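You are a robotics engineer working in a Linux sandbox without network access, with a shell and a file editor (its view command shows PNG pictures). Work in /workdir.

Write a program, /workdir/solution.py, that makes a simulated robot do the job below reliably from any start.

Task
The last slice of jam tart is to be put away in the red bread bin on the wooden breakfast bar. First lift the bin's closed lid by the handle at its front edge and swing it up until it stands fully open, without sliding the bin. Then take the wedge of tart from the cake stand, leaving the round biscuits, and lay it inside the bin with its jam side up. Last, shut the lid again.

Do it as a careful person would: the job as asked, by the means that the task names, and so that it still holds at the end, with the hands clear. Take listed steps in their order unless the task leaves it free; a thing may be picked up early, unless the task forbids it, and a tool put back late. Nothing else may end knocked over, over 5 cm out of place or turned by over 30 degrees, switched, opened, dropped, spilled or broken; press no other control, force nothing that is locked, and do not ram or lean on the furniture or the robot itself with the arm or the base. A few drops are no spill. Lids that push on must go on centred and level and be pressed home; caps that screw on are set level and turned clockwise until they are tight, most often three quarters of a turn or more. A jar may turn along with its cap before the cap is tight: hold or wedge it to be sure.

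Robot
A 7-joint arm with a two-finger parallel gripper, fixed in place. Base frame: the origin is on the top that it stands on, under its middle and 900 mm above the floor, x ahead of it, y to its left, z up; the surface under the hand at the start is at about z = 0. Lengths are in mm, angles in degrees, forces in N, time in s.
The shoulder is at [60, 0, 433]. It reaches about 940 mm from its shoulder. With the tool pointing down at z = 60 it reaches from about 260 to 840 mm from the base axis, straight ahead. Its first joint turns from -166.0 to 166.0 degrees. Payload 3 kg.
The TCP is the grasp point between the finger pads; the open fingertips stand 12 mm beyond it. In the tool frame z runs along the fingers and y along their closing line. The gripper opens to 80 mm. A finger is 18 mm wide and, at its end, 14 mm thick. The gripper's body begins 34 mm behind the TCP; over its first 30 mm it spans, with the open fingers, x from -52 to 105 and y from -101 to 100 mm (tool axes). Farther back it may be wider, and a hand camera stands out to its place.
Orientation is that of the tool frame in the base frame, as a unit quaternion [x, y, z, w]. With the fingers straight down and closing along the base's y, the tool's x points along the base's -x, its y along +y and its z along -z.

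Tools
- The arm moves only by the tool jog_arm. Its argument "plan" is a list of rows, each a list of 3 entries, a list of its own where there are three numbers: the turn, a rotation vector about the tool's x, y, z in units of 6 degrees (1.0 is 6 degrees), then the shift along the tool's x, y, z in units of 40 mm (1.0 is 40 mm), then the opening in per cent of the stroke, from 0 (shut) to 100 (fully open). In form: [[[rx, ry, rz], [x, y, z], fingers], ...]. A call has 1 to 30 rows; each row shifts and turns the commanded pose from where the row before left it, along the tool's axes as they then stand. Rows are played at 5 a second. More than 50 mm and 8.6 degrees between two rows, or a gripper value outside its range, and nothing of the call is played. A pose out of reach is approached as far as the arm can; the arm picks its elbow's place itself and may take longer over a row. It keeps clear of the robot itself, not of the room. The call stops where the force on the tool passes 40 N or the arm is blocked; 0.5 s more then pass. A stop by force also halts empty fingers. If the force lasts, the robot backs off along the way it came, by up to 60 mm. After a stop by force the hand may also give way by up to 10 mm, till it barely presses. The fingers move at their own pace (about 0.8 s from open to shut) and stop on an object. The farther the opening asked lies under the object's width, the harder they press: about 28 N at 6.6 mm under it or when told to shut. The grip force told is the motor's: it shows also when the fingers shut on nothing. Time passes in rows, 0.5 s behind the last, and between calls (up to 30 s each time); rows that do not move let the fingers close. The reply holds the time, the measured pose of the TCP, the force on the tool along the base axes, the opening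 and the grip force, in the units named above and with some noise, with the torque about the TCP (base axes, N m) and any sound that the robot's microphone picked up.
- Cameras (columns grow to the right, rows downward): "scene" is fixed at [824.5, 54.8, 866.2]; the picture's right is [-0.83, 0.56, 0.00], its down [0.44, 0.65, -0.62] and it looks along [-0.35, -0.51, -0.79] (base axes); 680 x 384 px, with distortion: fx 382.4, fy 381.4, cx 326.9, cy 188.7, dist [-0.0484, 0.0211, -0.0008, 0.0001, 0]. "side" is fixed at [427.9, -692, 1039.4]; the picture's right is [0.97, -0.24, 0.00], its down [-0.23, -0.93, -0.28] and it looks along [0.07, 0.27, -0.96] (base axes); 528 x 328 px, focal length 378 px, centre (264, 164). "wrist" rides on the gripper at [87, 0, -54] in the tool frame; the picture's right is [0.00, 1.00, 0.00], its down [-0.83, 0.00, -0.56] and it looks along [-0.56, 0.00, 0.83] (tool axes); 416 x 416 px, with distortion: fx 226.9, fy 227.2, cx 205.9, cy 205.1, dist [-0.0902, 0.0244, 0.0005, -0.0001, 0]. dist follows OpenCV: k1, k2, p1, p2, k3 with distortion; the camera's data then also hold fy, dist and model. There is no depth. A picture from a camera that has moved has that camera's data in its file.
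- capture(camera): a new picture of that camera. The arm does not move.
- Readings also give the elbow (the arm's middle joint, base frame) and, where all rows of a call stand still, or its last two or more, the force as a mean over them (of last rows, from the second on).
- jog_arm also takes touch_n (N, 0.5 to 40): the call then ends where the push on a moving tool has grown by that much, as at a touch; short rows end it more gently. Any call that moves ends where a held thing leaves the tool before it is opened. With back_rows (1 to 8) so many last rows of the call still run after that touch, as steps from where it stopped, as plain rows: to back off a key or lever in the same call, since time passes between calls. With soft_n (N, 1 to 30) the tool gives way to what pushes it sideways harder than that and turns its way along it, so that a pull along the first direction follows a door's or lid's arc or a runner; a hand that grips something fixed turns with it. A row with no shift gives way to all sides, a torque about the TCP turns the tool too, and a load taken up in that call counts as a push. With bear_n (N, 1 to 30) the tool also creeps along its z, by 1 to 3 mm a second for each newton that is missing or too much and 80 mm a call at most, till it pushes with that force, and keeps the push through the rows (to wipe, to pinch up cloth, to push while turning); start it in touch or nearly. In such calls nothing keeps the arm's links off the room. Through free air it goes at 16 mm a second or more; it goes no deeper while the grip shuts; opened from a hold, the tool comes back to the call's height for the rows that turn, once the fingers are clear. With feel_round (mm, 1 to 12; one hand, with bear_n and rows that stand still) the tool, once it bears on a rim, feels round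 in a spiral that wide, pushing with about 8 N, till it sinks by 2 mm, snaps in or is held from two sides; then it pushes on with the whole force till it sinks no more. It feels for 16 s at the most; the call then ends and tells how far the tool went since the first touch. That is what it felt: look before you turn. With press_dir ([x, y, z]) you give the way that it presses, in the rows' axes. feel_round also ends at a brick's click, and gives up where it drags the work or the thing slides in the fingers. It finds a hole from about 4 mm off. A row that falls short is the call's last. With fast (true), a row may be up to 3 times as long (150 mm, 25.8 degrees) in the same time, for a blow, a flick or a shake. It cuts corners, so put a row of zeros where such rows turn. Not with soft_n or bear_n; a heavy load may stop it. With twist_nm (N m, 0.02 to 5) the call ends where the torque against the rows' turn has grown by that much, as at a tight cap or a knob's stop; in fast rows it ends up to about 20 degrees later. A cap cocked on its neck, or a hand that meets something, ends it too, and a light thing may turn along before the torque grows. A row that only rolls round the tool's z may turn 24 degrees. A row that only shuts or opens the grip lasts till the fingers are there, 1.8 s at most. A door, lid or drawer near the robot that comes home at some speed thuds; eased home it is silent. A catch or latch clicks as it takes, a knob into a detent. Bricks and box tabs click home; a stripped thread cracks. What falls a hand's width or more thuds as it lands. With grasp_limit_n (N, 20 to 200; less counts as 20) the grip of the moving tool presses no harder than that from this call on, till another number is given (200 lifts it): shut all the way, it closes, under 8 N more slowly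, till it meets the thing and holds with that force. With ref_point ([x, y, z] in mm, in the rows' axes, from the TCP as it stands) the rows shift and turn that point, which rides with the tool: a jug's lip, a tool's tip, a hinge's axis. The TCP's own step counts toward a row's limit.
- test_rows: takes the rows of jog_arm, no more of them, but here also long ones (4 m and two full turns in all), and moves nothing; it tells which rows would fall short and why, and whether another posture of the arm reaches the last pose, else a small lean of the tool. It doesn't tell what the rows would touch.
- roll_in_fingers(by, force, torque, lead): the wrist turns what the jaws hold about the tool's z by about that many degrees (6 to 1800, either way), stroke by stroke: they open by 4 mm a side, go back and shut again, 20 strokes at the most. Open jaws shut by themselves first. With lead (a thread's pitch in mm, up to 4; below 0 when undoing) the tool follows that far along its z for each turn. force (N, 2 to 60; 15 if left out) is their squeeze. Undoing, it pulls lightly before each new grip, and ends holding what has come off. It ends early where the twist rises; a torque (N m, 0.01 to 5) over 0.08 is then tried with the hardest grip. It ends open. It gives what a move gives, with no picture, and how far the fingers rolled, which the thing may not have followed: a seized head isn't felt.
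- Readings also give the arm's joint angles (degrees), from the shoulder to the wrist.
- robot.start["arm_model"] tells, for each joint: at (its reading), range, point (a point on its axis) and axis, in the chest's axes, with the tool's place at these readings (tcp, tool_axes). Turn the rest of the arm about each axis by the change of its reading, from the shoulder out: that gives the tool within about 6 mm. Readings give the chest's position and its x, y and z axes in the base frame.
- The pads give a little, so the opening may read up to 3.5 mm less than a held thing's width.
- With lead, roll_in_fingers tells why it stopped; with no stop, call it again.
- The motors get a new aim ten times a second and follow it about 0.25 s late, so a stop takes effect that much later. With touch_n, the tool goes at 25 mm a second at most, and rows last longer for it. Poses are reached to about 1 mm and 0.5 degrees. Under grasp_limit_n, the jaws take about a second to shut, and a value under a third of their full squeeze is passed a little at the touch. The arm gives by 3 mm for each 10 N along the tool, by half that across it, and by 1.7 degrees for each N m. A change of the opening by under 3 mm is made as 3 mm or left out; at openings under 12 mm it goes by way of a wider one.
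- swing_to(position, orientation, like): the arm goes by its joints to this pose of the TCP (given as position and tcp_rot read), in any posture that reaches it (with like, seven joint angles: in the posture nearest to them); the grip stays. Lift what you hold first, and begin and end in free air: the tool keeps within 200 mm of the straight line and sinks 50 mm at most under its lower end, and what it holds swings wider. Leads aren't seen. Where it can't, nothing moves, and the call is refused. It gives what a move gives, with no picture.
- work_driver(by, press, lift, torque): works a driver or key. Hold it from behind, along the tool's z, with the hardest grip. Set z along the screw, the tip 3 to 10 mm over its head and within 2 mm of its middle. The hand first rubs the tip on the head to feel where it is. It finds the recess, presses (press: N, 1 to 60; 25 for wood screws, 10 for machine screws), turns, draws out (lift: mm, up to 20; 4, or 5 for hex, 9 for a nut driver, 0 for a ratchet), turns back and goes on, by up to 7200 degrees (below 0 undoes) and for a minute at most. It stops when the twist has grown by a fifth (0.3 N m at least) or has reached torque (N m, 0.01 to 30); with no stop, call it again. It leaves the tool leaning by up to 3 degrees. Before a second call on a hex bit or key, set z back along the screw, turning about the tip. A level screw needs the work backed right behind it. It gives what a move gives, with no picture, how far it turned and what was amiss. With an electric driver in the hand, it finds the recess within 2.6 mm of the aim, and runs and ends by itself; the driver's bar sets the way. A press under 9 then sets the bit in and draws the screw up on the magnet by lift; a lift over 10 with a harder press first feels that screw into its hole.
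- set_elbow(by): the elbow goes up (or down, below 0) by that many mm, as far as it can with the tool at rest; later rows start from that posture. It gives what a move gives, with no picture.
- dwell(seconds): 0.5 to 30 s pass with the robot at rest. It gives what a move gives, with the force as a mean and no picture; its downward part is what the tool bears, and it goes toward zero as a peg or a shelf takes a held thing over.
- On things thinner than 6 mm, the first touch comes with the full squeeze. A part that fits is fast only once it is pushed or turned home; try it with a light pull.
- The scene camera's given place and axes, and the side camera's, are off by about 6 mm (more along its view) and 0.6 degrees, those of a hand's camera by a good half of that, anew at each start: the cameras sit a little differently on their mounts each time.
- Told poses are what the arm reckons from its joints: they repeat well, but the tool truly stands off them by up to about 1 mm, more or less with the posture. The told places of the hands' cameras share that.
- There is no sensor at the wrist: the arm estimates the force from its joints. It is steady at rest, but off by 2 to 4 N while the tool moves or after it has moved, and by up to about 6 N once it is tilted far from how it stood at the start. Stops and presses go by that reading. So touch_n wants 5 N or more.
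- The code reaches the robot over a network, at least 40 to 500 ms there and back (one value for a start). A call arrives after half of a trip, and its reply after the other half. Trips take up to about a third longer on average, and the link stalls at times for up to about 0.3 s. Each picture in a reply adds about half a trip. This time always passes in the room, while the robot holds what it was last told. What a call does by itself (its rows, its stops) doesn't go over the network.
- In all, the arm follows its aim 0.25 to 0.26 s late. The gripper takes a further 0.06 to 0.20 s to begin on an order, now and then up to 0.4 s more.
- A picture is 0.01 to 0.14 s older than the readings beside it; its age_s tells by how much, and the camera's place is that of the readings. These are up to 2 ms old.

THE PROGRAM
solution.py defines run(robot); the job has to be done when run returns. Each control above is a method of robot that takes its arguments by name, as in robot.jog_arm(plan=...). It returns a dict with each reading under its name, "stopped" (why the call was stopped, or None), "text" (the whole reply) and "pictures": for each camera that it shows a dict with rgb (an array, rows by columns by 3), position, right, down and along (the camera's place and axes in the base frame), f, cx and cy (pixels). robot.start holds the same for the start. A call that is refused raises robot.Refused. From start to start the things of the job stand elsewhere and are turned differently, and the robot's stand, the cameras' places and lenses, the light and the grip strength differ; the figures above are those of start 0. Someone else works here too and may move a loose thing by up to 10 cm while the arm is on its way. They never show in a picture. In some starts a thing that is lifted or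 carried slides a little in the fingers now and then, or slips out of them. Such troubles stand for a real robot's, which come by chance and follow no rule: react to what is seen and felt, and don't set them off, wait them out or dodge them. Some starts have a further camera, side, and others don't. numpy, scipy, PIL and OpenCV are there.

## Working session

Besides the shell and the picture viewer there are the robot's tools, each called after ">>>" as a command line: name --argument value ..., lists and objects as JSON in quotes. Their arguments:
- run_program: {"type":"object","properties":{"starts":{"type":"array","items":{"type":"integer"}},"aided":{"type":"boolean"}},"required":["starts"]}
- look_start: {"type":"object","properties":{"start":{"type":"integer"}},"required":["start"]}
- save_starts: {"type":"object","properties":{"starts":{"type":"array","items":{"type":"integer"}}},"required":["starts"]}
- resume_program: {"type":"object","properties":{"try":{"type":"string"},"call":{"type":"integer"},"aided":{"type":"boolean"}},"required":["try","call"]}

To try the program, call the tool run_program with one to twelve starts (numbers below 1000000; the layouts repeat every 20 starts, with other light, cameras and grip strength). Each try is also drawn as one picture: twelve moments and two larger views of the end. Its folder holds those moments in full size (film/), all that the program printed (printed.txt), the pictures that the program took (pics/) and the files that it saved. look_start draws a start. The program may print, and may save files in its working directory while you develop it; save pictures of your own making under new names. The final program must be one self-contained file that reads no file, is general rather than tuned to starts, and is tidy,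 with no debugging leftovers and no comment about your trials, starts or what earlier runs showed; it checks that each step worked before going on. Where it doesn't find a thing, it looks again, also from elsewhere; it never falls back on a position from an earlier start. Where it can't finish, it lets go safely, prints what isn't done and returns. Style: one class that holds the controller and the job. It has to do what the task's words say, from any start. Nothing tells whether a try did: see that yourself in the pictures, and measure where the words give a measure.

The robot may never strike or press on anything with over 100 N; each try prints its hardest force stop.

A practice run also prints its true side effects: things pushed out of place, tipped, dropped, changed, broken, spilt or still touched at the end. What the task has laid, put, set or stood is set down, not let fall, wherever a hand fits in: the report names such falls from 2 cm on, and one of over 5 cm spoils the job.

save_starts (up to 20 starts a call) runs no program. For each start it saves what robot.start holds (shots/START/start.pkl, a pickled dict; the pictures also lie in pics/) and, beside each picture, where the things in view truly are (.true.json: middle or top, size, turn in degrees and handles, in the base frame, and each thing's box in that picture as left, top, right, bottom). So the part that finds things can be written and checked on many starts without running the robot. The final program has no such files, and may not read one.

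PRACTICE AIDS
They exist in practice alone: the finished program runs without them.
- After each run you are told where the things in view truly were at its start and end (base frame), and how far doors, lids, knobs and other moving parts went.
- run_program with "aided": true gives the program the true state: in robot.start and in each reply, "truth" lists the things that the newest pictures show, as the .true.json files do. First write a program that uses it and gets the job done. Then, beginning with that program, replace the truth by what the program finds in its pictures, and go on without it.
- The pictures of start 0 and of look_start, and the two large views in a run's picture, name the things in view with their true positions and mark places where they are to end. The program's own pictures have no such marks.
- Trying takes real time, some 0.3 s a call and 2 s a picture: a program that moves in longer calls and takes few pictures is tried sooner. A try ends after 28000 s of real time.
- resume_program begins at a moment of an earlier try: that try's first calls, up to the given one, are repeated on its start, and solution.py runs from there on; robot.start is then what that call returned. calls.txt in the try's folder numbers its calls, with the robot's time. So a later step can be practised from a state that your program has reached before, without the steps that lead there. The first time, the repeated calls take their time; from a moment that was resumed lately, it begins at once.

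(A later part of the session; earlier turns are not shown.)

```bash
cd /workdir && cat src/b_ctl.py src/c_plan.py
```

```text
class TartJob:
    """The robot's controller and the job."""

    def __init__(self, robot):
        self.robot = robot
        self.chain = arm_chain(robot.start["arm_model"], np.array(robot.start["chest position"]))
        self.note(robot.start)
        self.opening = 80.0
        self.cameras = list(robot.start["pictures"])
        self.camera = np.linalg.inv(self.tool) @ view_of(robot.start["pictures"]["wrist"])["eye"]
        self.mount = np.eye(4)      # from the hand camera's given pose to its true one
        self.pad_views, self.pad_scores = [], 0.0
        self.bin, self.bin_views, self.lid = None, [], 0.0
        self.stand = None
        self.tart, self.jam_up = None, True
        self.balance, self.squash = BALANCE, SQUASH
        self.rake_bearings = itertools.cycle((0, 60, -60))

    # ------------------------------------------------------------ moving

    def note(self, reply):
        """Takes in the readings of a reply."""
        self.tool = pose(reply["position"], Rotation.from_quat(reply["tcp_rot"]).as_matrix())
        self.aim = self.tool
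        self.q = np.radians(reply["joint angles"])
        self.gap, self.squeeze = reply["finger_gap"], reply["finger_force"]
        self.force = np.array(reply.get("mean force", reply["ft_force"]), float)
        self.stopped = reply.get("stopped")

    def row(self, a, b):
        move = np.linalg.inv(a) @ b
        spin = Rotation.from_matrix(move[:3, :3]).as_rotvec(degrees=True)
        return [(spin / 6).tolist(), (move[:3, 3] / 40).tolist(), float(np.clip(self.opening / 0.8, 0, 100))]

    def glide(self, goals, step=30.0, spin=6.0, held=False, **how):
        """Moves the tool through the poses by rows of at most `step` and `spin`. False if it was stopped.
        While the hand is `held` by something, the rows go on from the last aim, not from the reading."""
        poses = [self.aim if held else self.tool]
        for goal in goals:
            distance, angle = apart(poses[-1], goal)
            poses += between(poses[-1], goal, int(np.ceil(max(distance / step, angle / spin, 1e-6))))
        if "touch_n" in how and not held:
            poses += poses[-1:] * 2     # such a call returns at once, so let the arm catch up in it
        for first in range(1, len(poses), 30):
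            part = [self.aim if held else self.tool] + poses[first:first + 30]
            self.note(self.robot.jog_arm(plan=[self.row(a, b) for a, b in zip(part, part[1:])], **how))
            if self.stopped:
                return False
            self.aim = part[-1]
        distance, angle = apart(self.tool, poses[-1])
        return distance < 12 and angle < 4

    def remaining(self, goals):
        """The goals that still lie ahead after a stop on the way through them."""
        nearest = int(np.argmin([apart(self.tool, goal)[0] for goal in goals]))
        if nearest + 1 < len(goals):
            nearest += apart(self.tool, goals[nearest + 1])[0] <= apart(goals[nearest], goals[nearest + 1])[0]
        return goals[nearest:]

    def feel(self, goals, step, touch, held=False):
        """Moves gently through the poses. A touch is tried again; False if the tool then gets no farther."""
        for attempt in range(6):
            before = self.tool
            if self.glide(goals, step=step, held=held, touch_n=touch):
                return True
            if apart(self.tool, goals[-1])[0] < 0.7:
                return True
            if attempt and apart(self.tool, before)[0] < 2.5:
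                break
            goals = self.remaining(goals)
        return False

    def fingers(self, opening):
        """Opens or shuts the fingers with the arm at rest."""
        aim, self.opening = self.aim, opening
        self.note(self.robot.jog_arm(plan=[self.row(aim, aim)]))
        if not self.stopped:
            self.aim = aim

    def wait(self, seconds):
        aim = self.aim
        self.note(self.robot.dwell(seconds=seconds))
        self.aim = aim

    def swing(self, goal):
        """Goes by the joints to a posture. False if there is no clear way or the arm didn't get there."""
        marks = self.transit(goal, hollow=self.lid > LID_OPEN - 5)
        if marks is None:
            return False
        for a, b in zip(marks, marks[1:]):
            for q in np.linspace(a, b, 1 + int(np.ceil(np.abs(b - a).max() / np.radians(50))))[1:]:
                tool = forward(self.chain, q[None])[0][0]
                try:
                    self.note(self.robot.swing_to(position=tool[:3, 3].tolist(), like=np.degrees(q).tolist(),
                                                  orientation=Rotation.from_matrix(tool[:3, :3]).as_quat().tolist()))
                except self.robot.Refused:
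                    return False
                if self.stopped:
                    return False
        return True

    def in_reach(self, goals):
        """Asks the robot whether it can take the tool through these poses from where it is."""
        poses = [self.tool] + list(goals)
        reply = self.robot.test_rows(plan=[self.row(a, b) for a, b in zip(poses, poses[1:])])
        return "every row is in reach" in reply["text"]

    def take_up(self, options, hollow=False):
        """Goes to the start of the best option that the arm can follow to its end, and returns its choice."""
        tried = []
        for choice, postures in self.rank(options, hollow):
            if any(np.abs(postures[0] - q).max() < 0.3 for q in tried):
                continue
            tried.append(postures[0])
            path = forward(self.chain, postures)[0]
            if self.swing(postures[0]) and (len(path) == 1 or self.in_reach(path[1:])):
                return choice
            if len(tried) == 6:
                break
        return None

    # ------------------------------------------------------------ planning

    def room(self, points, hollow):
        """Distance from each point to the nearest thing. Unknown things are under CLUTTER_Z or over LAMP_Z."""
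        rooms = [robot_distance(points, self.chain), LAMP_Z - points[..., 2]]
        if self.bin is None:
            rooms.append(points[..., 2] - CLUTTER_Z)
        else:
            at_bin = local(self.bin, points)
            out, _, ground = (0, 0, BAR_Z) if self.tart is None else local(self.bin, self.tart[:3, 3])
            clear, ground = max(CLEAR_X, out + 125), min(ground, BAR_Z)
            rooms += [bin_distance(at_bin, hollow),
                      points[..., 2] - np.interp(at_bin[..., 0], (clear, max(clear + 60, 560)), (ground, CLUTTER_Z))]
            if self.stand is not None:
                beyond = np.abs(at_bin[..., 1]) - abs(local(self.bin, self.stand)[1]) - STAND_RADIUS
                beyond = np.minimum(beyond, CLEAR_X - at_bin[..., 0])
                rooms.append(points[..., 2] - np.interp(beyond, (0, 80), (ground, BAR_CLUTTER_Z)))
        if self.stand is not None:
            rooms.append(stand_distance(points, self.stand, STAND_Z + 22))
        return np.min(rooms, axis=0)

    def hand_room(self, tools, hollow):
        return (self.room(carried(tools, HAND_BALLS[:, :3]), hollow) - HAND_BALLS[:, 3]).min(-1)

    def posture_cost(self, q, hollow):
        """Cost of each posture for the arm's nearness to things, to itself and to its joints' stops."""
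        tool, points, _, links = forward(self.chain, q)
        centres, radii = arm_balls(self.chain, links)
        room = (self.room(centres, hollow) - radii).min(-1)
        to_upper_arm = rod_distance(carried(tool, HAND_BALLS[:, :3]), points[:, :1], points[:, 2:3]).min(-1) - 80
        low, high = np.degrees(self.chain["limits"])
        low[3], high[5] = 28.0, 140.0       # short of the stretched elbow and of the folded wrist
        play = np.minimum(np.degrees(q) - low, high - np.degrees(q)).min(-1)
        return shortfall(np.minimum(room, to_upper_arm), 35.0) + shortfall(play, 20.0)

    def seeds(self, goals):
        """Postures to start the search for each goal from: the present one and five swings of the elbow."""
        wrist = goals[:, :3, 3] - 207 * goals[:, :3, 2] - self.chain["points"][0]
        bearing = np.arctan2(wrist[:, 1], wrist[:, 0])
        seeds = [np.tile(self.q, (len(goals), 1))]
        for swing in (0, -35, 35, -75, 75):
            q = np.tile(np.radians([swing, 20, -swing, 110, 0, 50, 0]), (len(goals), 1))
            q[:, 0] += bearing
            roll = forward(self.chain, q)[0][:, :3, :3].transpose(0, 2, 1) @ goals[:, :3, :3]
            roll = np.arctan2(roll[:, 1, 0] - roll[:, 0, 1], roll[:, 0, 0] + roll[:, 1, 1])
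            middle = self.chain["limits"][:, 6].mean()
            q[:, 6] = middle + np.radians(wrap(np.degrees(roll - middle)))
            seeds.append(np.clip(q, *self.chain["limits"]))
        return np.stack(seeds, 1)

    def rank(self, options, hollow=False, from_here=False):
        """Sorts options, each (choice, cost, tool path), by how well the arm can follow their paths.
        Returns the feasible ones as (choice, postures along the path), best first."""
        if not options:
            return []
        paths = np.array([option[2] for option in options])
        cost = np.array([option[1] for option in options]) + shortfall(self.hand_room(paths, hollow).min(-1), 14.0)
        which = np.argsort(cost)[:400]
        seeds = self.seeds(paths[which, 0])[:, :1 if from_here else None]
        which = np.repeat(which, seeds.shape[1])
        q, miss = inverse(self.chain, seeds.reshape(-1, 7), paths[which, 0], 20)
        cost = cost[which] + 0.25 * np.abs(q - self.q).sum(-1) + 1000 * (miss > 1)
        postures, worst = q[:, None], self.posture_cost(q, hollow)
        for step in range(1, paths.shape[1]):
            alive = cost + worst < 1000
            which, cost, worst, postures = which[alive], cost[alive], worst[alive], postures[alive]
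            if not len(which):
                return []
            q, miss = inverse(self.chain, postures[:, -1], paths[which, step], 4)
            leap = np.clip(np.abs(q - postures[:, -1]).max(-1) - 0.45, 0, None)
            worst = np.maximum(worst, self.posture_cost(q, hollow) + 20 * leap + 1000 * (miss > 1.5))
            postures = np.concatenate([postures, q[:, None]], axis=1)
        cost += worst
        return [(options[which[i]][0], postures[i]) for i in np.argsort(cost) if cost[i] < 1000]

    def lid_options(self, start, end):
        """Ways to hold the handle while the lid goes from one angle to another."""
        options = []
        for hold in itertools.product((1, -1), (44, 49, 54), (48, 56, 68, 82), (0, -12, 12, -24, 24, -36, 36),
                                      (0, -25, 25)):
            _, slope_shut, slope_open, slant, along = hold
            arc = [self.bin @ handle_grip(hold, lid) for lid in np.linspace(start, end, 7)]
            path = [backed(arc[0], 130), backed(arc[0], 60)] + arc + [backed(arc[-1], 45), backed(arc[-1], 90)]
            cost = (slant / 20) ** 2 + abs(along) / 50 + abs(slope_open - slope_shut) / 60
            options.append((hold, cost, path))
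        return options

    def carry_path(self, tart, grip, route):
        """The tool's way with the tart from where it lies to the bin's floor. A route is: how far the
        tart is turned, how deep in the bin it is laid, and how it passes the bin's side wall."""
        spin, depth, out, height, early = route
        x, y, z = local(self.bin, tart[:3, 3])
        if abs(y) > BIN_INNER_HALF:
            side = np.clip(y, -BIN_HALF - 25, BIN_HALF + 25)
            corners = [(out, side, height, early), (0.75 * out + 30, side / 4, max(1.35 * height - 95, CARRY_Z), 1)]
        else:
            out = max(x, min(80 + 2 * abs(spin), 190))
            corners = [(out, 0.7 * y, CARRY_Z, 0), (out, 0, CARRY_Z, 1)]
        marks = [(x, y, max(z + 20, HINGE_Z + 16), 0), *corners, (min(out, depth + 50), 0, CARRY_Z, 1),
                 (depth, 0, HINGE_Z + 14, 1), (depth, 0, HINGE_Z, 1)]
        return [tart @ grip] + [flat_pose(*apply(self.bin, mark[:3]), yaw_of(tart) + spin * mark[3]) @ grip
                                for mark in through(marks, (5, 4, 3, 2, 1))]

    def over(self, tool, height):
        """A pose on the way down to a grip on the tart. In the bin, that way comes in under the roof."""
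        inside = self.support(tool[:3, 3]) == HINGE_Z
        return shifted(tool, height * UP + inside * max(height - 23, 0) * self.bin[:3, 0])

    def carry_options(self, tart, places):
        """Ways to take the tart and to lay it in the bin at one of the places."""
        grips = [(cost, tart_grip(flip, lean, self.balance)) for cost, flip, lean in TART_GRIPS]
        options = []
        for (cost, heading, depth), (toll, *passing) in itertools.product(places, PASSES):
            route = (wrap(yaw_of(self.bin) + heading - yaw_of(tart)), depth, *passing)
            way = np.array(self.carry_path(tart, np.eye(4), route))
            body = carried(way[2:], TART_OUTLINE)
            at_bin = local(self.bin, body)
            room = min(bin_distance(at_bin, True).min(), stand_distance(body, self.stand, STAND_Z + 8).min())
            cost += toll + shortfall(room, 12.0) + abs(route[0]) / 150 + depth / 25
            for grip_cost, grip in grips if cost < 1000 else ():
                path = list(way @ grip)
                path = [self.over(path[0], 85)] + path + self.way_out(path)
                options.append(((grip, route), cost + grip_cost, path))
        return options

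    def turn_options(self, tart):
        """Ways to turn over a tart that lies at this pose in the bin."""
        tip = local(self.bin, apply(tart, TART_OUTLINE[0]))
        away, options = (TURN_X - tip[0]) * self.bin[:3, 0] @ tart[:3, :3], []
        for (cost, lean), way in itertools.product(TURN_GRIPS, (1, -1)):
            grip = tart_grip(1, lean, 0)
            grip[0, 3] += TURN_PINCH - apply(grip, PAD_CORNER)[0]
            path = list(tart @ turn_path(grip, way, away))
            options.append(((grip, way, away), cost, [self.over(path[0], 85), *path, backed(path[-1], 70)]))
        return options

    def turning_places(self):
        """Places at which the arm can turn the tart over and, as a last resort, one to take a new grip at."""
        options = [((heading, depth), cost, path) for heading, depth in TURN_PLACES
                   for _, cost, path in self.turn_options(self.bin @ flat_pose(depth, 0, HINGE_Z, heading))]
        places = dict.fromkeys(place for place, _ in self.rank(options, hollow=True))
        return [(3 * order, *place) for order, place in enumerate(places)] + [(40, 180, 115)]

    def rake_options(self, tart, liked):
        """Ways to slide the tart into the open with the shut fingers, best in the bin's direction `liked`."""
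        middle = apply(tart, (BALANCE, 0, 0))
        rim = apply(tart, through([*TART_OUTLINE, TART_OUTLINE[0]], (12, 3, 3, 12)))
        hands = [flat_pose(0, 0, 2, yaw) @ tart_grip(1, lean, 0) for yaw in range(0, 360, 30) for lean in RAKE_LEANS]
        options = []
        for bearing, length in itertools.product(range(-75, 76, 15), (40, 75, 110)):
            start = flat_pose(*middle, yaw_of(self.bin) + bearing)
            way, (ahead, aside, _) = start[:3, 0], local(start, rim).T
            end = (middle + length * way) * (1, 1, 0)
            openness = self.room(end + np.outer((115, 190), UP), True).min()
            scraping = bin_distance(local(self.bin, rim + np.linspace(15, length, 6)[:, None, None] * way), True).min()
            cost = abs(bearing - liked) / 15 + length / 30 - openness / 5 + shortfall(scraping, 10.0)
            for hand in hands if cost < 900 else ():
                tips = apply(hand, SHUT_FINGERS)
                back = ahead[np.abs(aside) < 24].min() - tips[tips[:, 2] < TART_THICK + 3, 0].max() - 6
                behind = start @ shifted(hand, (back, -hand[1, 3], 0))
                last = shifted(behind, (length + 6) * way)
                path = np.array([backed(shifted(behind, 25 * UP), 70), shifted(behind, 25 * UP), behind, last,
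                                 shifted(last, 25 * UP - 10 * way)])
                walls = bin_distance(local(self.bin, path[:, :3, 3]), True).min() - 20
                options.append((list(path), cost + 5 * (1 + hand[2, 2]) + shortfall(walls, 10.0), path))
        return options

    @staticmethod
    def way_out(path):
        """The open hand's way back from the end of a carry, over the tart."""
        return [shifted(path[-1], 20 * UP), shifted(path[-4], 10 * UP), shifted(path[-7], 15 * UP)]

    def view_options(self, target, distance, facing=None):
        """Poses from which the hand's camera sees the target above the fingers, best along `facing`."""
        options = []
        for yaw, tilt, reach in itertools.product(range(0, 360, 30), (-20, 0, 15, 30), (1.0, 0.85, 1.2)):
            axes = turn(UP, yaw) @ turn((0, -1, 0), tilt) @ np.diag([-1.0, 1, -1])
            sight = axes @ (-0.34, 0, 0.94)
            tool = pose(target - reach * distance * sight - axes @ self.camera[:3, 3], axes)
            cost = 5 * abs(reach - 1) + 4 * np.linalg.norm(sight - (-UP if facing is None else facing))
            options.append((tool, cost + shortfall(self.hand_room(tool, False), 80.0), [tool]))
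        return options

    def transit(self, goal, hollow):
        """Postures that lead to the goal posture, clear of everything, or None."""
        ends = np.array([self.q, goal])
        vias = [ends]
        for rise in (70, 150, 260):
            tools = forward(self.chain, vias[-1])[0]
            spoke = (tools[:, :3, 3] - self.chain["points"][0]) * (1, 1, 0)
            tools[:, :3, 3] += 0.25 * spoke * (480 / np.linalg.norm(spoke, axis=1, keepdims=True) - 1) * (rise > 70)
            tools[:, 2, 3] = forward(self.chain, ends)[0][:, 2, 3] + rise
            vias.append(inverse(self.chain, vias[-1], tools, 8)[0])
        best, best_cost = None, 1000.0
        for up, down in itertools.product(range(4), repeat=2):
            marks = [via[0] for via in vias[:up + 1]] + [via[1] for via in vias[down::-1]]
            q = np.vstack([np.linspace(a, b, 3 + int(np.abs(b - a).max() / 0.06)) for a, b in zip(marks, marks[1:])])
            tools = forward(self.chain, q)[0]
            tips = self.room(carried(tools, np.array([[0, -47.0, 3], [0, 47, 3]])), hollow).min(-1) - 12
            room = np.minimum(self.hand_room(tools, hollow), tips)
            off_ends = np.linalg.norm(tools[:, None, :3, 3] - tools[[0, -1], :3, 3], axis=-1).min(-1)
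            wanted = np.minimum(max(min(room[0], room[-1]), 1.0) + 0.3 * off_ends, 60.0)
            cost = (shortfall(room, wanted) + self.posture_cost(q, hollow))[1:-1].max() + 0.6 * (up + down)
            if cost < best_cost:
                best, best_cost = marks, cost
        return best
```

```bash
cd /workdir && cat src/d_look.py src/e_job.py
```

```text
    # ------------------------------------------------------------ looking

    def look(self, camera="wrist"):
        """A new view. One from the hand is corrected for the camera's seat and has the fingers masked."""
        view = view_of(self.robot.capture(camera=camera)["pictures"][camera])
        if camera == "wrist":
            if len(self.pad_views) < 9 and self.squeeze < 0.5:
                self.calibrate(dict(lens=view["lens"], light=view["light"], gap=self.gap))
            view["hand"] = view["eye"] @ np.linalg.inv(self.camera)
            view["eye"] = view["eye"] @ self.mount
            mask_hand(view, np.linalg.inv(self.camera @ self.mount), self.gap)
        return view

    def calibrate(self, view):
        """Works out how the hand's camera sits on its mount from where the finger pads show."""
        seen, (points, directions) = np.linalg.inv(self.camera), pad_edges(view["gap"])
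        normals = across(view, seen, points, directions)[1]
        spots = pixels(view, apply(seen, points) - MOUNT_SHIFTS[:, None])
        soft = cv2.GaussianBlur(view["light"], (0, 0), 1.5)
        self.pad_scores += (sample(soft, spots + 3 * normals) - sample(soft, spots - 3 * normals)).mean(axis=1)
        self.pad_views.append(view)
        rough = pose(MOUNT_SHIFTS[self.pad_scores.argmax()])
        values, share = fit_edges(self.pad_views, "light", lambda view, _: pad_edges(view["gap"]),
                                  lambda values, _: np.linalg.inv(self.camera @ rough @ nudge(values)),
                                  np.array([6, 6, 6, 0.4, 0.4, 0.4]), (4, 2, 2))
        if share > 0.5:
            self.mount = rough @ nudge(values)

    def look_from_above(self, target, distance, facing=None):
        """Takes the open hand to where its camera sees the target. False if it can't get there."""
        if self.opening < 80:
            self.fingers(80)
        return self.take_up(self.view_options(target, distance, facing), hollow=self.lid_is(LID_OPEN, 5)) is not None

    def survey(self, with_stand):
        """Finds the bin roughly, and the stand if asked: with all cameras, from here and then from elsewhere."""
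        bin_found, stand_found = False, not with_stand
        for bearing in (None, 0, 50, -50, 100, -100):
            if bearing is not None and not self.look_from_above(turn(UP, bearing) @ (600, 0, STAND_Z), 520):
                continue
            views = [self.look(camera) for camera in self.cameras]
            if not bin_found:
                share, frame = max((spot_bin(view, self.lid) for view in views), key=lambda find: find[0])
                if share > 0.6:
                    self.bin, self.bin_views, bin_found = frame, [], True
            if not stand_found:
                share, middle = max((spot_stand(view, (150, 0), 950) for view in views), key=lambda find: find[0])
                if share > 0.25:
                    self.stand, stand_found = middle, True
            if bin_found and stand_found:
                return
        raise RuntimeError("the cake stand was not found" if bin_found else "the bread bin was not found")

    def see_bin(self, view):
        """Refines the bin's pose and the lid's angle by a view from the hand. False if it isn't as expected."""
        def fit(views, guess):
            return fit_model(views, "red", [view["model"] for view in views], 8, guess,
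                             (15, 15, 0.3, 0.03, 0.03, 4), (16, 8, 4, 2))

        view["model"] = bin_model(self.lid)
        frame, share = fit([view], self.bin)
        lid = lid_angle(view, frame, self.lid)
        if lid is None:
            return False
        if self.lid_is(lid, 3):
            lid = self.lid
        else:
            view["model"] = bin_model(lid)
            frame, share = fit([view], self.bin)
        if share < 0.5:
            return False
        unmoved = apart(frame, self.bin)[0] < 8
        self.bin_views = self.bin_views[-3:] * bool(unmoved) + [view]
        self.bin, self.lid = upright(fit(self.bin_views, frame)[0], 0), lid
        return True

    def study_bin(self):
        """Measures the bin and its lid from above, searching anew if need be. Returns the view."""
        for distance in (420, 500, 360):
            self.look_from_above(apply(self.bin, (70, 0, 130)), distance, -self.bin[:3, :3] @ (0.55, 0, 0.83))
            view = self.look()
            if self.see_bin(view):
                return view
            self.survey(with_stand=False)
        raise RuntimeError("the bread bin could not be measured")

    def lid_is(self, angle, within):
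        return abs(self.lid - angle) <= within

    def support(self, place):
        """The height of what lies under a place: the stand's plate, the bin's floor or the bar."""
        x, y, _ = local(self.bin, place)
        if np.linalg.norm(place[:2] - self.stand[:2]) < STAND_RADIUS - 10 and place[2] > STAND_Z - 30:
            return STAND_Z
        return HINGE_Z if BIN_BACK < x < LID_RADIUS and abs(y) < BIN_INNER_HALF else BAR_Z

    def see_tart(self, view):
        """Finds the tart and which side is up, where it was or anywhere in the view. False if it doesn't show."""
        def fit(jam_up, guess):
            frame, share = fit_tart([view], jam_up, guess, LYING_FLAT)
            sure = share > 0.6 and has_tart_colours(view, jam_up, frame)
            return share * sure, jam_up, guess @ upright(np.linalg.inv(guess) @ frame, 0)

        finds = [(0.0, True, None) if self.tart is None else fit(self.jam_up, self.tart)]
        if finds[0][0] < 0.7:
            for jam_up, guess in tart_guesses(view, STAND_Z) + tart_guesses(view, BAR_Z):
                spot = pixels(view, local(view["eye"], apply(guess, TART_TOP * UP)))
                floor = max(self.support(on_level(view, spot, z + TART_TOP)) for z in (STAND_Z, HINGE_Z))
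                for z in (floor, floor / 2, 0.0) if floor == BAR_Z else (floor,):
                    finds.append(fit(jam_up, flat_pose(*on_level(view, spot, z + TART_TOP)[:2], z, yaw_of(guess))))
        share, jam_up, frame = max(finds, key=lambda find: find[0])
        if share:
            self.tart, self.jam_up = frame, jam_up
        return share > 0

    def lies_on(self, floor):
        return all(self.support(corner) == floor for corner in apply(self.tart, TART_OUTLINE))

    def measure_tart(self, view):
        """Looks at a tart that may lie aslant, or at any height, from two more sides. False if they disagree."""
        views = [view]
        for side in (0.45, -0.45):
            if self.look_from_above(self.tart[:3, 3], 220, -self.bin[:3, :3] @ (0.35, side, 0.82)):
                views.append(self.look())
        sight = self.tart[:3, 3] - view["eye"][:3, 3]
        frame, share = max((fit_tart(views, self.jam_up, shifted(self.tart, sight * rise / sight[2]), LYING_ANYHOW)
                            for rise in (0, -12, 12)), key=lambda find: find[1])
        for z in (0.0, self.support(frame[:3, 3])):
            if np.all(np.less(apart(frame, upright(frame, z)), (5, 4))):
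                frame = upright(fit_tart(views, self.jam_up, upright(frame, z), LYING_FLAT)[0], z)
        if share > 0.45:
            self.tart = frame
        return share > 0.45

    def find_tart(self):
        """Looks for the tart where it was last seen, then on the stand, in the bin and around them."""
        into_bin = -self.bin[:3, :3] @ (0.6, 0, 0.8)
        side = np.sign(local(self.bin, self.stand)[1])
        places = [(self.stand, None)] + [(apply(self.bin, place), into_bin) for place in (
            (90, 0, HINGE_Z), (230, side * 200, BAR_Z), (240, side * 420, BAR_Z), (200, -side * 150, BAR_Z))]
        if self.tart is not None:
            places.insert(0, (self.tart[:3, 3], None if self.lies_on(STAND_Z) else into_bin))
        for distance in (320, 230):
            for place, facing in places:
                if self.look_from_above(place, distance, facing):
                    view = self.look()
                    share, middle = spot_stand(view, self.stand, 120)
                    if share > 0.4:
                        self.stand = middle
                    if self.see_tart(view) and (self.lies_on(STAND_Z) or self.lies_on(HINGE_Z)
                                                or self.measure_tart(view)):
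                        return
        raise RuntimeError("the tart is nowhere to be seen")

    def see_held(self, taken, pinch=BALANCE):
        """How the tart, once at `taken` in the tool frame, sits between the fingers now: by how many degrees
        its crust has tipped down, how far its lowest point has sunk, and how well that matches the view."""
        view = self.look()
        level, tips = view["hand"] @ taken, np.arange(-48, 33, 4)
        frames = [level @ turned_about((pinch, 0, TART_THICK / 2), (0, 1, 0), tip) for tip in tips]
        matches = tart_matches(view, self.jam_up, frames)
        best = np.argmax(matches - 0.001 * np.abs(tips))
        lowest = carried(np.array([level, frames[best]]), TART_OUTLINE)[..., 2].min(axis=1)
        return tips[best], max(lowest[0] - lowest[1], 0.0), matches[best]

    def tart_is_inside(self):
        """Whether the tart lies jam up on the bin's floor, clear of the lid's way."""
        front = local(self.bin, apply(self.tart, TART_OUTLINE))[:, 0].max()
        return self.jam_up and self.lies_on(HINGE_Z) and front < LID_RADIUS - 7

    # ------------------------------------------------------------ the lid

    def grasp_handle(self, hold):
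        """Goes in from the stand-off, aiming anew by each picture, and shuts the fingers on the handle."""
        planned = self.bin @ handle_grip(hold, self.lid)
        self.opening = HANDLE_OPENING
        for back in (55, 0):
            if not self.see_bin(self.look()):
                return False
            grip = self.bin @ handle_grip(hold, self.lid)
            if apart(grip, planned)[0] > 25:
                return False
            if not (self.glide([backed(grip, back)]) if back else self.feel([grip], 5, 12)):
                return False
        self.wait(0.5)
        self.fingers(0)
        self.wait(0.5)
        return self.has_handle()

    def has_handle(self):
        return 5 < self.gap < 13 and self.squeeze > 8

    def note_lid(self, hold):
        """Takes the lid's angle from where the fingers hold its handle."""
        x, _, z = local(self.bin, apply(self.tool, local(handle_grip(hold, 0), handle_point(0, hold[-1]))))
        self.lid = float(np.clip(np.degrees(np.arctan2(z - HINGE_Z, x)) - HANDLE_ANGLE, 0, LID_OPEN))

    def swing_lid(self, hold, end):
        """Leads the held lid round its hinge, slowly at the last, and eases it against its stop."""
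        def grips(angles):
            return [self.bin @ handle_grip(hold, angle) for angle in angles]

        way = np.sign(end - self.lid)
        for short, slow in ((50, False), (30, False), (10, False), (2, True)):
            if way * (end - self.lid) > short + 1:
                goals = grips(np.linspace(self.lid, end - way * short, 9)[1:])
                arrived = self.feel(goals, 2.5, 10, held=True) if slow else self.glide(goals, held=True)
                self.note_lid(hold)
                if not arrived or not self.has_handle():
                    return
        for _ in range(4):
            before = self.tool
            self.glide(grips([end + 1.5 * way]), step=0.6, held=True, touch_n=6)
            self.note_lid(hold)
            if apart(self.tool, before)[0] < 1 or not self.has_handle():
                return

    def move_lid(self, end):
        """Takes the lid by its handle to the angle `end`. False if it doesn't get there."""
        for _ in range(3):
            hold = self.take_up(self.lid_options(self.lid, end))
            if hold is not None:
                stand_off = self.tool
                try:
                    if self.grasp_handle(hold):
                        self.swing_lid(hold, end)
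                        stand_off = backed(self.tool, 90)
                finally:
                    self.fingers(HANDLE_OPENING)
                    self.glide(between(self.tool, stand_off, 4)[:1], step=8)
                    self.glide([stand_off])
            if hold is None or not self.see_bin(self.look()):
                self.study_bin()
            if self.lid_is(end, 1.5):
                return True
            if end == 0 and self.lid_is(5, 4):
                break
        return False

    # ------------------------------------------------------------ the tart

    def reach_tart(self, grip):
        """Lowers the open fingers round the tart, aiming anew by each picture. False if it isn't there."""
        planned, jam_up = self.tart, self.jam_up
        for height in (50, 23, 0):
            if not self.see_tart(self.look()) or self.jam_up != jam_up:
                return False
            if np.any(np.greater(apart(self.tart, planned), (15, 12))):
                return False
            goal = self.over(self.tart @ grip, height)
            arrived = self.glide([goal], step=12) if height else self.feel([goal], 3, 8)
            if not arrived and (height or apart(self.tool, goal)[0] > 6 or not self.glide([shifted(self.tool, UP)])):
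                return False
        return self.see_held(np.linalg.inv(self.tool) @ self.tart)[2] > 0.25

    def pinch_tart(self, opening, enough):
        """Shuts the fingers to the opening and lets them settle; if they hardly press, it tries a little deeper.
        False if nothing is held."""
        least = opening - SQUASH
        for _ in range(3):
            self.fingers(opening)
            forces = []
            while len(forces) < 5 or (max(forces[-5:]) > 3 and len(forces) < 16):
                self.wait(0.5)
                forces.append(self.squeeze)
            self.opening = self.gap - 0.3       # any other opening could set the jaws moving again
            force = np.mean(forces[-5:])
            if force > enough:
                return True
            opening = max(opening - (enough + 0.45 - force) / TART_STIFFNESS, least)
            self.fingers(self.opening + 4)
        return False

    def has_tart(self):
        """Whether the fingers still press on it. The grip is so light that one low reading tells nothing."""
        for _ in range(4):
            if self.squeeze > 0.35:
                return True
            self.wait(0.5)
        return False

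    def move_held(self, goals, step, **how):
        """Carries the tart through the poses, going on after a light touch or a false alarm of its loss.
        False if it is lost or the hand gets no farther."""
        for _ in range(4):
            arrived = self.glide(goals, step=step, spin=3, **how)
            mild = any(words in (self.stopped or "") for words in ("held thing", "as was asked"))
            if not self.has_tart():
                return False
            if arrived or not mild:
                return arrived
            goals = self.remaining(goals)
        return False

    def take_tart(self, grip, pinch, enough):
        """Goes down to the tart and pinches it at that x. Returns the tool's pose in its frame, or None."""
        self.opening = tart_width(pinch) + 7
        if not self.reach_tart(grip):
            return None
        taken = np.linalg.inv(self.tart) @ self.tool
        opening = tart_width(pinch + taken[0, 3] - grip[0, 3]) - self.squash
        return taken if self.pinch_tart(opening, enough) else None

    def carry_tart(self, path):
        """Lifts the tart, carries it along the path and sets it down. If it hangs badly at first or the way
        is barred, it is put back. False if it doesn't get to the end."""
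        taken, sag = np.linalg.inv(path[0]) @ self.tart, 0.0
        for first, last, step in ((1, 2, 4), (2, 7, 12), (7, 11, 12), (11, 16, 12)):
            going = self.move_held([shifted(goal, min(sag, 15) * UP) for goal in path[first:last]], step)
            self.tart = upright(self.tool @ taken, self.support(self.tool[:3, 3]))
            if going:
                tip, sag, _ = self.see_held(taken)
                if first == 1 and sag > 10:
                    self.balance = np.clip(self.balance + np.clip(tip / 6, -3, 3), BALANCE - 5, BALANCE + 5)
                    going = False
            if not going:
                self.squash = min(self.squash + 0.2, SQUASH + 0.4)
                if self.has_tart():
                    self.move_held(self.remaining(path[::-1]), 4, touch_n=8)
                return False
        self.move_held(path[-1:], 2.5, touch_n=8)
        return True

    def move_tart(self, places):
        """Takes the tart from where it lies to one of the places in the bin. True if it was set down there."""
        choice = self.take_up(self.carry_options(self.tart, places), hollow=True)
        if choice is None:
            self.rake_tart()
            return False
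        grip, route = choice
        taken = self.take_tart(grip, self.balance, LIGHT_PINCH)
        path = None if taken is None else self.carry_path(self.tart, taken, route)
        laid = path is not None and self.carry_tart(path)
        self.fingers(tart_width(BALANCE) + 10)
        self.glide(self.way_out(path) if laid else [shifted(self.tool, 30 * UP)], step=12)
        return laid

    def turn_tart(self):
        """Turns the tart over where it lies. False if there is no room for that."""
        choice = self.take_up(self.turn_options(self.tart), hollow=True)
        if choice is None:
            return False
        grip, way, away = choice
        taken = self.take_tart(grip, TURN_PINCH - 3, FIRM_PINCH)
        if taken is not None:
            path = list(self.tart @ turn_path(taken, way, away))
            if all(self.move_held(path[first:last], 6) for first, last in ((1, 5), (5, 8), (8, 14), (14, 16))):
                pivot = -self.see_held(np.linalg.inv(taken), TURN_PINCH)[0]
                self.feel(list(self.tart @ turn_path(taken, way, away, pivot))[16:], 5, 8)
        self.fingers(75)
        self.glide([backed(self.tool, 70)], step=10)
        return True

    def rake_tart(self):
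        """Slides a fallen tart that the fingers can't get round into the open, each time in another direction."""
        if self.support(self.tart[:3, 3]) == STAND_Z:
            return
        path = self.take_up(self.rake_options(self.tart, next(self.rake_bearings)), hollow=True)
        if path is not None:
            self.fingers(4)
            there = self.feel(path[1:3], 4, 8)
            self.glide(path[4:] if there and self.feel(path[3:4], 4, 6) else [shifted(self.tool, 20 * UP)], step=10)

    def put_tart(self):
        """Brings the tart into the bin, jam up. Wherever it has fallen, it is taken up and set down anew."""
        laid, found = False, []
        for _ in range(14):
            self.find_tart()
            if laid and self.tart_is_inside():
                return
            laid, found = False, found + [self.tart]
            if len(found) > 2 and max(apart(found[-3], self.tart)) < 4 and not self.lies_on(STAND_Z):
                self.rake_tart()
                found = []
            elif self.jam_up:
                laid = self.move_tart(PLACES)
            elif self.support(self.tart[:3, 3]) != HINGE_Z or not self.turn_tart():
                self.move_tart(self.turning_places())
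        self.find_tart()
        if not self.tart_is_inside():
            raise RuntimeError("the tart could not be laid in with its jam side up")

    # ------------------------------------------------------------ the whole job

    def let_go(self):
        """Sets down what the fingers still hold, opens them and draws the hand back."""
        if self.opening < 80 and self.has_tart():
            if not self.has_handle():
                drop = self.tool[2, 3] - TIP_LENGTH - self.support(self.tool[:3, 3])
                self.feel([shifted(self.tool, -drop * UP)], 4, 8)
            self.fingers(self.gap + 14)
            self.feel([backed(self.tool, 60)], 5, 10)

    def run(self):
        steps = ["open the lid", "lay the tart in the bin", "shut the lid"]
        done = 0
        try:
            self.survey(with_stand=True)
            self.study_bin()
            for _ in range(2):
                done = 0
                if not self.move_lid(LID_OPEN):
                    raise RuntimeError("the lid does not stand fully open")
                done = 1
                self.put_tart()
                done = 2
                shut = self.move_lid(0.0)
                self.tart = None
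                view = self.study_bin()
                if shut and self.lid_is(0, 1.5) and not self.see_tart(view):
                    print("Done: the tart lies in the bin and the lid is shut.")
                    return
            raise RuntimeError("the lid is not shut over the tart")
        except (RuntimeError, self.robot.Refused) as trouble:
            print(f"Not done: {', '.join(steps[done:])} ({trouble}).")
            self.let_go()
```

```bash
cd /workdir && cat src/y_run.py src/z_dev.py src/z_res.py src/r3.py src/r4.py dev/summ.py dev/ed.py dev/v.py; ls dev runs | tail -80
```

```text
def run(robot):
    TartJob(robot).run()


import pickle, time, traceback
np.set_printoptions(precision=1, suppress=True, linewidth=200)
SK = flat_pose(0, 1.55, 0, -1.9)
class Dev(TartJob):
    truth = {}
    shots = []
    clock = 0
    def note(self, reply):
        super().note(reply); self.text = reply.get('text', ''); self.clock = reply.get('clock', 0)
        for t in reply.get('truth', []): self.truth[t['name']] = t
        if self.stopped: self.say('   stop:', self.stopped[:50], 'F', self.force)
        if 'sound' in self.text.lower() or 'heard' in self.text.lower(): self.say('   text:', self.text[-160:])
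    def say(self, *a):
        with open('log.txt', 'a') as f: print(f'{self.clock:.0f}', *a, file=f)
    def look(self, camera='wrist'):
        cap = self.robot.capture; keep = {}
        r = cap(camera=camera)
        for t in r.get('truth', []): self.truth[t['name']] = t
        class R:
            def capture(s, camera): return r
        robot, self.robot = self.robot, R()
        try: view = super().look(camera)
        finally: self.robot = robot
        self.shots.append(dict(what=camera, by=traceback.extract_stack()[-2].name, pic=r['pictures'][camera], tool=self.tool, gap=self.gap, squeeze=self.squeeze, camera=self.camera, mount=self.mount, bin=self.bin, tart=self.tart, jam_up=self.jam_up, lid=self.lid, stand=self.stand, clock=self.clock,
                               truth={k: v for k, v in self.truth.items() if k.startswith(('bread', 'jam', 'cake'))}))
        return view
    def tb(self):
        if 'bread bin' not in self.truth: return None
        piv = self.truth['bread bin lid']['pivot']; return flat_pose(piv[0], piv[1], 0, self.truth['bread bin']['yaw'] - 90)
    def tt(self):
        t = self.truth.get('jam tart slice'); return t and flat_pose(*t['centre'][:2], t['centre'][2] - 8.5, t['yaw']) @ (SK if t['tilt'] < 90 else flat_pose(0, -1.55, 0, 1.9))
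    def err(self, F, T):
        if T is None or F is None: return ''
        d = np.linalg.inv(T) @ F; return np.array([*d[:3, 3], yaw_of(d)])
    def see_bin(self, view):
        old = self.bin; ok = super().see_bin(view)
        self.say(f'#{len(self.shots)-1} bin', ok, 'lid', round(self.lid, 1), 'd', self.err(self.bin, old)[[0, 1, 3]], 'err', self.err(self.bin, self.tb()), self.truth.get('bread bin lid', {}).get('now', '')); return ok
    def see_tart(self, view):
        old = self.tart; ok = super().see_tart(view)
        self.say(f'#{len(self.shots)-1} tart', ok, *(('sh', round(fit_tart([view], self.jam_up, self.tart, (2, 2, .5, .1, .1, 2))[1], 2), 'up' if self.jam_up else 'DOWN', 'd', self.err(self.tart, old), 'err', self.err(self.tart, self.tt())) if ok else ())); return ok
    def see_held(self, taken, pinch=BALANCE):
        tip, sag, m = super().see_held(taken, pinch); t = self.truth.get('jam tart slice', {})
        self.say(f'#{len(self.shots)-1} held', tip, round(sag, 1), 'm', round(m, 2), f'{self.gap}/{self.squeeze}', 'tilt', t.get('tilt', ''), 'slid', self.err(self.tool @ taken, self.tt())); return tip, sag, m
    def measure_tart(self, view):
        ok = super().measure_tart(view); t = self.truth.get('jam tart slice', {})
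        self.say('measured', ok, local(self.bin, self.tart[:3, 3]), 'head', round(wrap(yaw_of(self.tart) - yaw_of(self.bin))), 'up', np.degrees(self.tart[2, :2]), 'true tilt', t.get('tilt'), 'err', self.err(self.tart, self.tt())); return ok
    def has_tart(self):
        ok = super().has_tart()
        if not ok: self.say('LOST at', self.tool[:3, 3])
        return ok
    def reach_tart(self, grip):
        ok = super().reach_tart(grip); self.say('reach', ok); return ok
    def take_up(self, options, hollow=False):
        c = super().take_up(options, hollow)
        if c is None: self.say('NO OPTION', traceback.extract_stack()[-2].name)
        elif isinstance(c, list): self.say('rake', local(self.bin, c[2][:3, 3]), local(self.bin, c[3][:3, 3]), 'lean', round(np.degrees(np.arccos(-c[2][2, 2]))))
        elif isinstance(c, tuple) and len(c) == 5: self.say('hold', c)
        elif isinstance(c, tuple): self.say('grip', -np.sign(c[0][0, 0]), round(np.degrees(np.arcsin(c[0][0, 2]))), np.round(c[1]))
        return c
    def note_lid(self, hold):
        super().note_lid(hold); self.say(' lid', round(self.lid, 1), 'F', self.force, f'{self.gap}/{self.squeeze}')
    def pinch_tart(self, width, enough):
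        self.trace = []; ok = super().pinch_tart(width, enough)
        T = self.tt(); self.say('pinch', ok, 'W', round(width, 1), 'asked', round(self.opening, 1), 'hand', '' if T is None else local(T, self.tool[:3, 3]), ' '.join(self.trace)); self.trace = None; return ok
    trace = None
    def wait(self, seconds):
        super().wait(seconds)
        if self.trace is not None: self.trace.append(f'{self.gap}/{self.squeeze}')
    def fingers(self, opening):
        super().fingers(opening)
        if self.trace is not None: self.trace.append(f'[{opening:.1f}] {self.gap}/{self.squeeze}')
    def swing(self, goal):
        ok = super().swing(goal); d = np.degrees(self.q - goal)
        if not ok or abs(d).max() > 8: self.say('swing', ok, d, self.stopped)
        return ok
    def in_reach(self, goals):
        ok = super().in_reach(goals)
        if not ok: self.say('not in reach')
        return ok

def run(robot):
    job = Dev.__new__(Dev); job.__init__(robot)
    try: job.run()
    finally:
        job.say('mount', job.mount[:3, 3], Rotation.from_matrix(job.mount[:3, :3]).as_rotvec(degrees=True))
        pickle.dump(job.shots, open('shots.pkl', 'wb'))

def resumed(robot, folder, cls=None):
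    """dev only: a job that goes on from a moment of an earlier try"""
    import re
    cls = cls or Dev
    S = pickle.load(open(f'/workdir/runs/{folder}/shots.pkl', 'rb'))
    st = pickle.load(open('/workdir/shots/%d/start.pkl' % (int(folder.split('start')[1]) % 20), 'rb'))
    now = robot.start
    class R:
        start = st
    job = cls.__new__(cls); job.__init__(R); job.robot = robot
    s = [s for s in S if s['by'] == 'reach_tart'][-1]
    job.camera, job.mount, job.bin, job.stand, job.tart, job.lid = s['camera'], s['mount'], s['bin'], s['stand'], s['tart'], s['lid']
    job.pad_views = [0] * 9
    job.note(robot.dwell(seconds=0.5)); job.opening = job.gap - 0.3
    return job
class Dev2(Dev):
    def st(job, tag):
        job.look(); t = job.truth['jam tart slice']
        job.say(f'#{len(job.shots)-1}', tag, f'{job.gap}/{job.squeeze}', 'tilt', t['tilt'], 'z', t['foot_top_z'], 'in tool', local(job.tool, t['centre']), 'F', job.force)
    def move_held(self, goals, step, **how):
        ok = super().move_held(goals, step, **how)
        if step == 6: self.st('turn')
        return ok
    def fingers(self, o):
        if o == 75: self.st('laid')
        super().fingers(o)
def run(robot):
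    job = resumed(robot, FOLDER, Dev2); job.opening = 75; job.jam_up = False
    try: job.put_tart()
    finally: pickle.dump(job.shots, open('shots.pkl', 'wb'))
FOLDER = '033_start19'
class Drop(Dev):
    drops = 0
    def carry_tart(self, path):
        if self.drops >= 1: return super().carry_tart(path)
        self.drops += 1
        rng = np.random.default_rng(int(abs(self.mount[0, 3]) * 1e6)); k = rng.uniform(3, 8); i = int(k)
        taken = np.linalg.inv(path[0]) @ self.tart
        goals = path[1:i + 1] + [between(path[i], path[i + 1], 10)[int((k - i) * 10)]]
        self.glide(goals[:1], step=4); self.move_held(goals[1:], 12)
        self.glide([self.tool @ pose((0, 0, 0), turn((0, 1, 0), rng.uniform(-25, 25)))], spin=3)
        self.say('rake-free DROP at', local(self.bin, self.tool[:3, 3]), 'r', round(np.linalg.norm(self.tool[:2, 3] - self.stand[:2])))
        self.fingers(self.gap + 3.2); self.wait(1)
        self.tart = upright(self.tool @ taken, self.support(self.tool[:3, 3]))
        return False
    def move_lid(self, end):
        if end == 0: raise RuntimeError('Done: in')
        return super().move_lid(end)
def run(robot):
    job = Drop(robot)
    try: job.run()
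    finally: pickle.dump(job.shots, open('shots.pkl', 'wb'))
import sys,glob,re
import numpy as np
for d in sorted(glob.glob(f'/workdir/runs/{sys.argv[1]}_*'),key=lambda d:int(d.split('start')[1])):
    L=open(d+'/log.txt').read().splitlines(); P=open(d+'/printed.txt').read()
    F=[np.linalg.norm([float(x) for x in re.search(r'F \[(.*?)\]',l).group(1).split()]) for l in L if '  lid ' in l]
    print('==',d.split('/')[-1],P.strip()[:140] if 'Done:' not in P else '','maxF',round(max(F or [0]),1),'holds',sum(' hold ' in l for l in L),*[l.split(' ',1)[1] for l in L if ' grip ' in l])
    last=None
    for l in L:
        t=l.split(' ',1)[1]; show=any(k in t for k in ('NO OPT','swing','not in','bin False','LOST','text:','measured','reach False','rake'))
        if t.startswith('pinch'):
            f=[float(x) for x in re.findall(r'/(-?[\d.]+)',t)]; t=f"{t.split(' W ')[0]} n{t.count('] ')-1} max {max(f)} end {np.mean(f[-5:]):.2f}"; show=True
        if 'stop:' in t and 'changed' not in t and 'row 1: the held' not in t: show=True
        if 'tart False' in t and l is not L[-2]: show=True
        if 'tart True' in t:
            m=re.search(r' d \[(.*?)\]',t); sh=float(t.split('sh ')[1].split()[0])
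            if sh<0.62 or (m and max(abs(float(x)) for x in m.group(1).split())>4.5): show=True
        if ' held ' in t and t[0]=='#':
            w=t.split(); v=[float(x) for a in re.findall(r'\[(.*?)\]',t) for x in a.split()]+[float(w[2])/2,float(w[3])]
            if max(map(abs,v))>4 or float(w[5])<0.5: show=True
        if show and t!=last: print('  ',l.split(' ')[0],t[:150]); last=t
def sub(f,a,b,new):
    s=open(f).read(); i=s.index(a); j=s.index(b,i) if b else len(s); open(f,'w').write(s[:i]+new+s[j:])
def rep(f,a,b):
    s=open(f).read(); assert s.count(a)==1,(f,a,s.count(a)); open(f,'w').write(s.replace(a,b))
import sys
sys.path.insert(0,'/workdir/dev')
from lib import *
run=sys.argv[1]; idx=[int(a) for a in sys.argv[2].split(',')]; k=float(sys.argv[3]) if len(sys.argv)>3 else 1
S=pickle.load(open(f'/workdir/runs/{run}/shots.pkl','rb'))
ims=[]
for i in idx:
    im=bgr(S[i]['pic']); im=cv2.resize(im,None,fx=k,fy=k,interpolation=cv2.INTER_CUBIC)
    cv2.putText(im,f'#{i}',(4,16),0,0.6,(0,255,255),2); ims.append(im)
    t=S[i]['truth'].get('jam tart slice'); print(i,S[i]['by'],S[i]['clock'],t and {k:v for k,v in t.items() if k in('centre','size','yaw','foot_top_z','tilt')})
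n=int(sys.argv[4]) if len(sys.argv)>4 else 3
while len(ims)%n: ims.append(ims[0]*0)
cv2.imwrite('/tmp/v.png',np.vstack([np.hstack(ims[i:i+n]) for i in range(0,len(ims),n)]))
014_start3
015_start11
016_start12
016_start16
016_start18
016_start2
016_start6
016_start8
017_start11
017_start111
017_start51
017_start71
018_start12
018_start8
019_start0
019_start1
019_start10
019_start2
019_start3
019_start4
019_start5
019_start7
019_start9
020_start11
020_start18
020_start2
020_start3
020_start6
020_start7
021_start26
021_start6
022_start2
023_start18
024_start7
025_start7
026_start7
027_start26
027_start46
028_start7
029_start13
029_start14
029_start15
029_start17
029_start19
029_start25
029_start28
029_start3
029_start32
029_start36
030_start19
031_start19
032_start19
033_start19
034_start19
035_start19
036_start19
037_start19
038_start19
039_start120
039_start121
039_start122
039_start123
039_start124
039_start125
039_start126
039_start127
039_start128
039_start129
039_start130
039_start131
040_start142
040_start144
040_start146
040_start148
040_start150
040_start151
040_start153
040_start154
040_start156
040_start158
```

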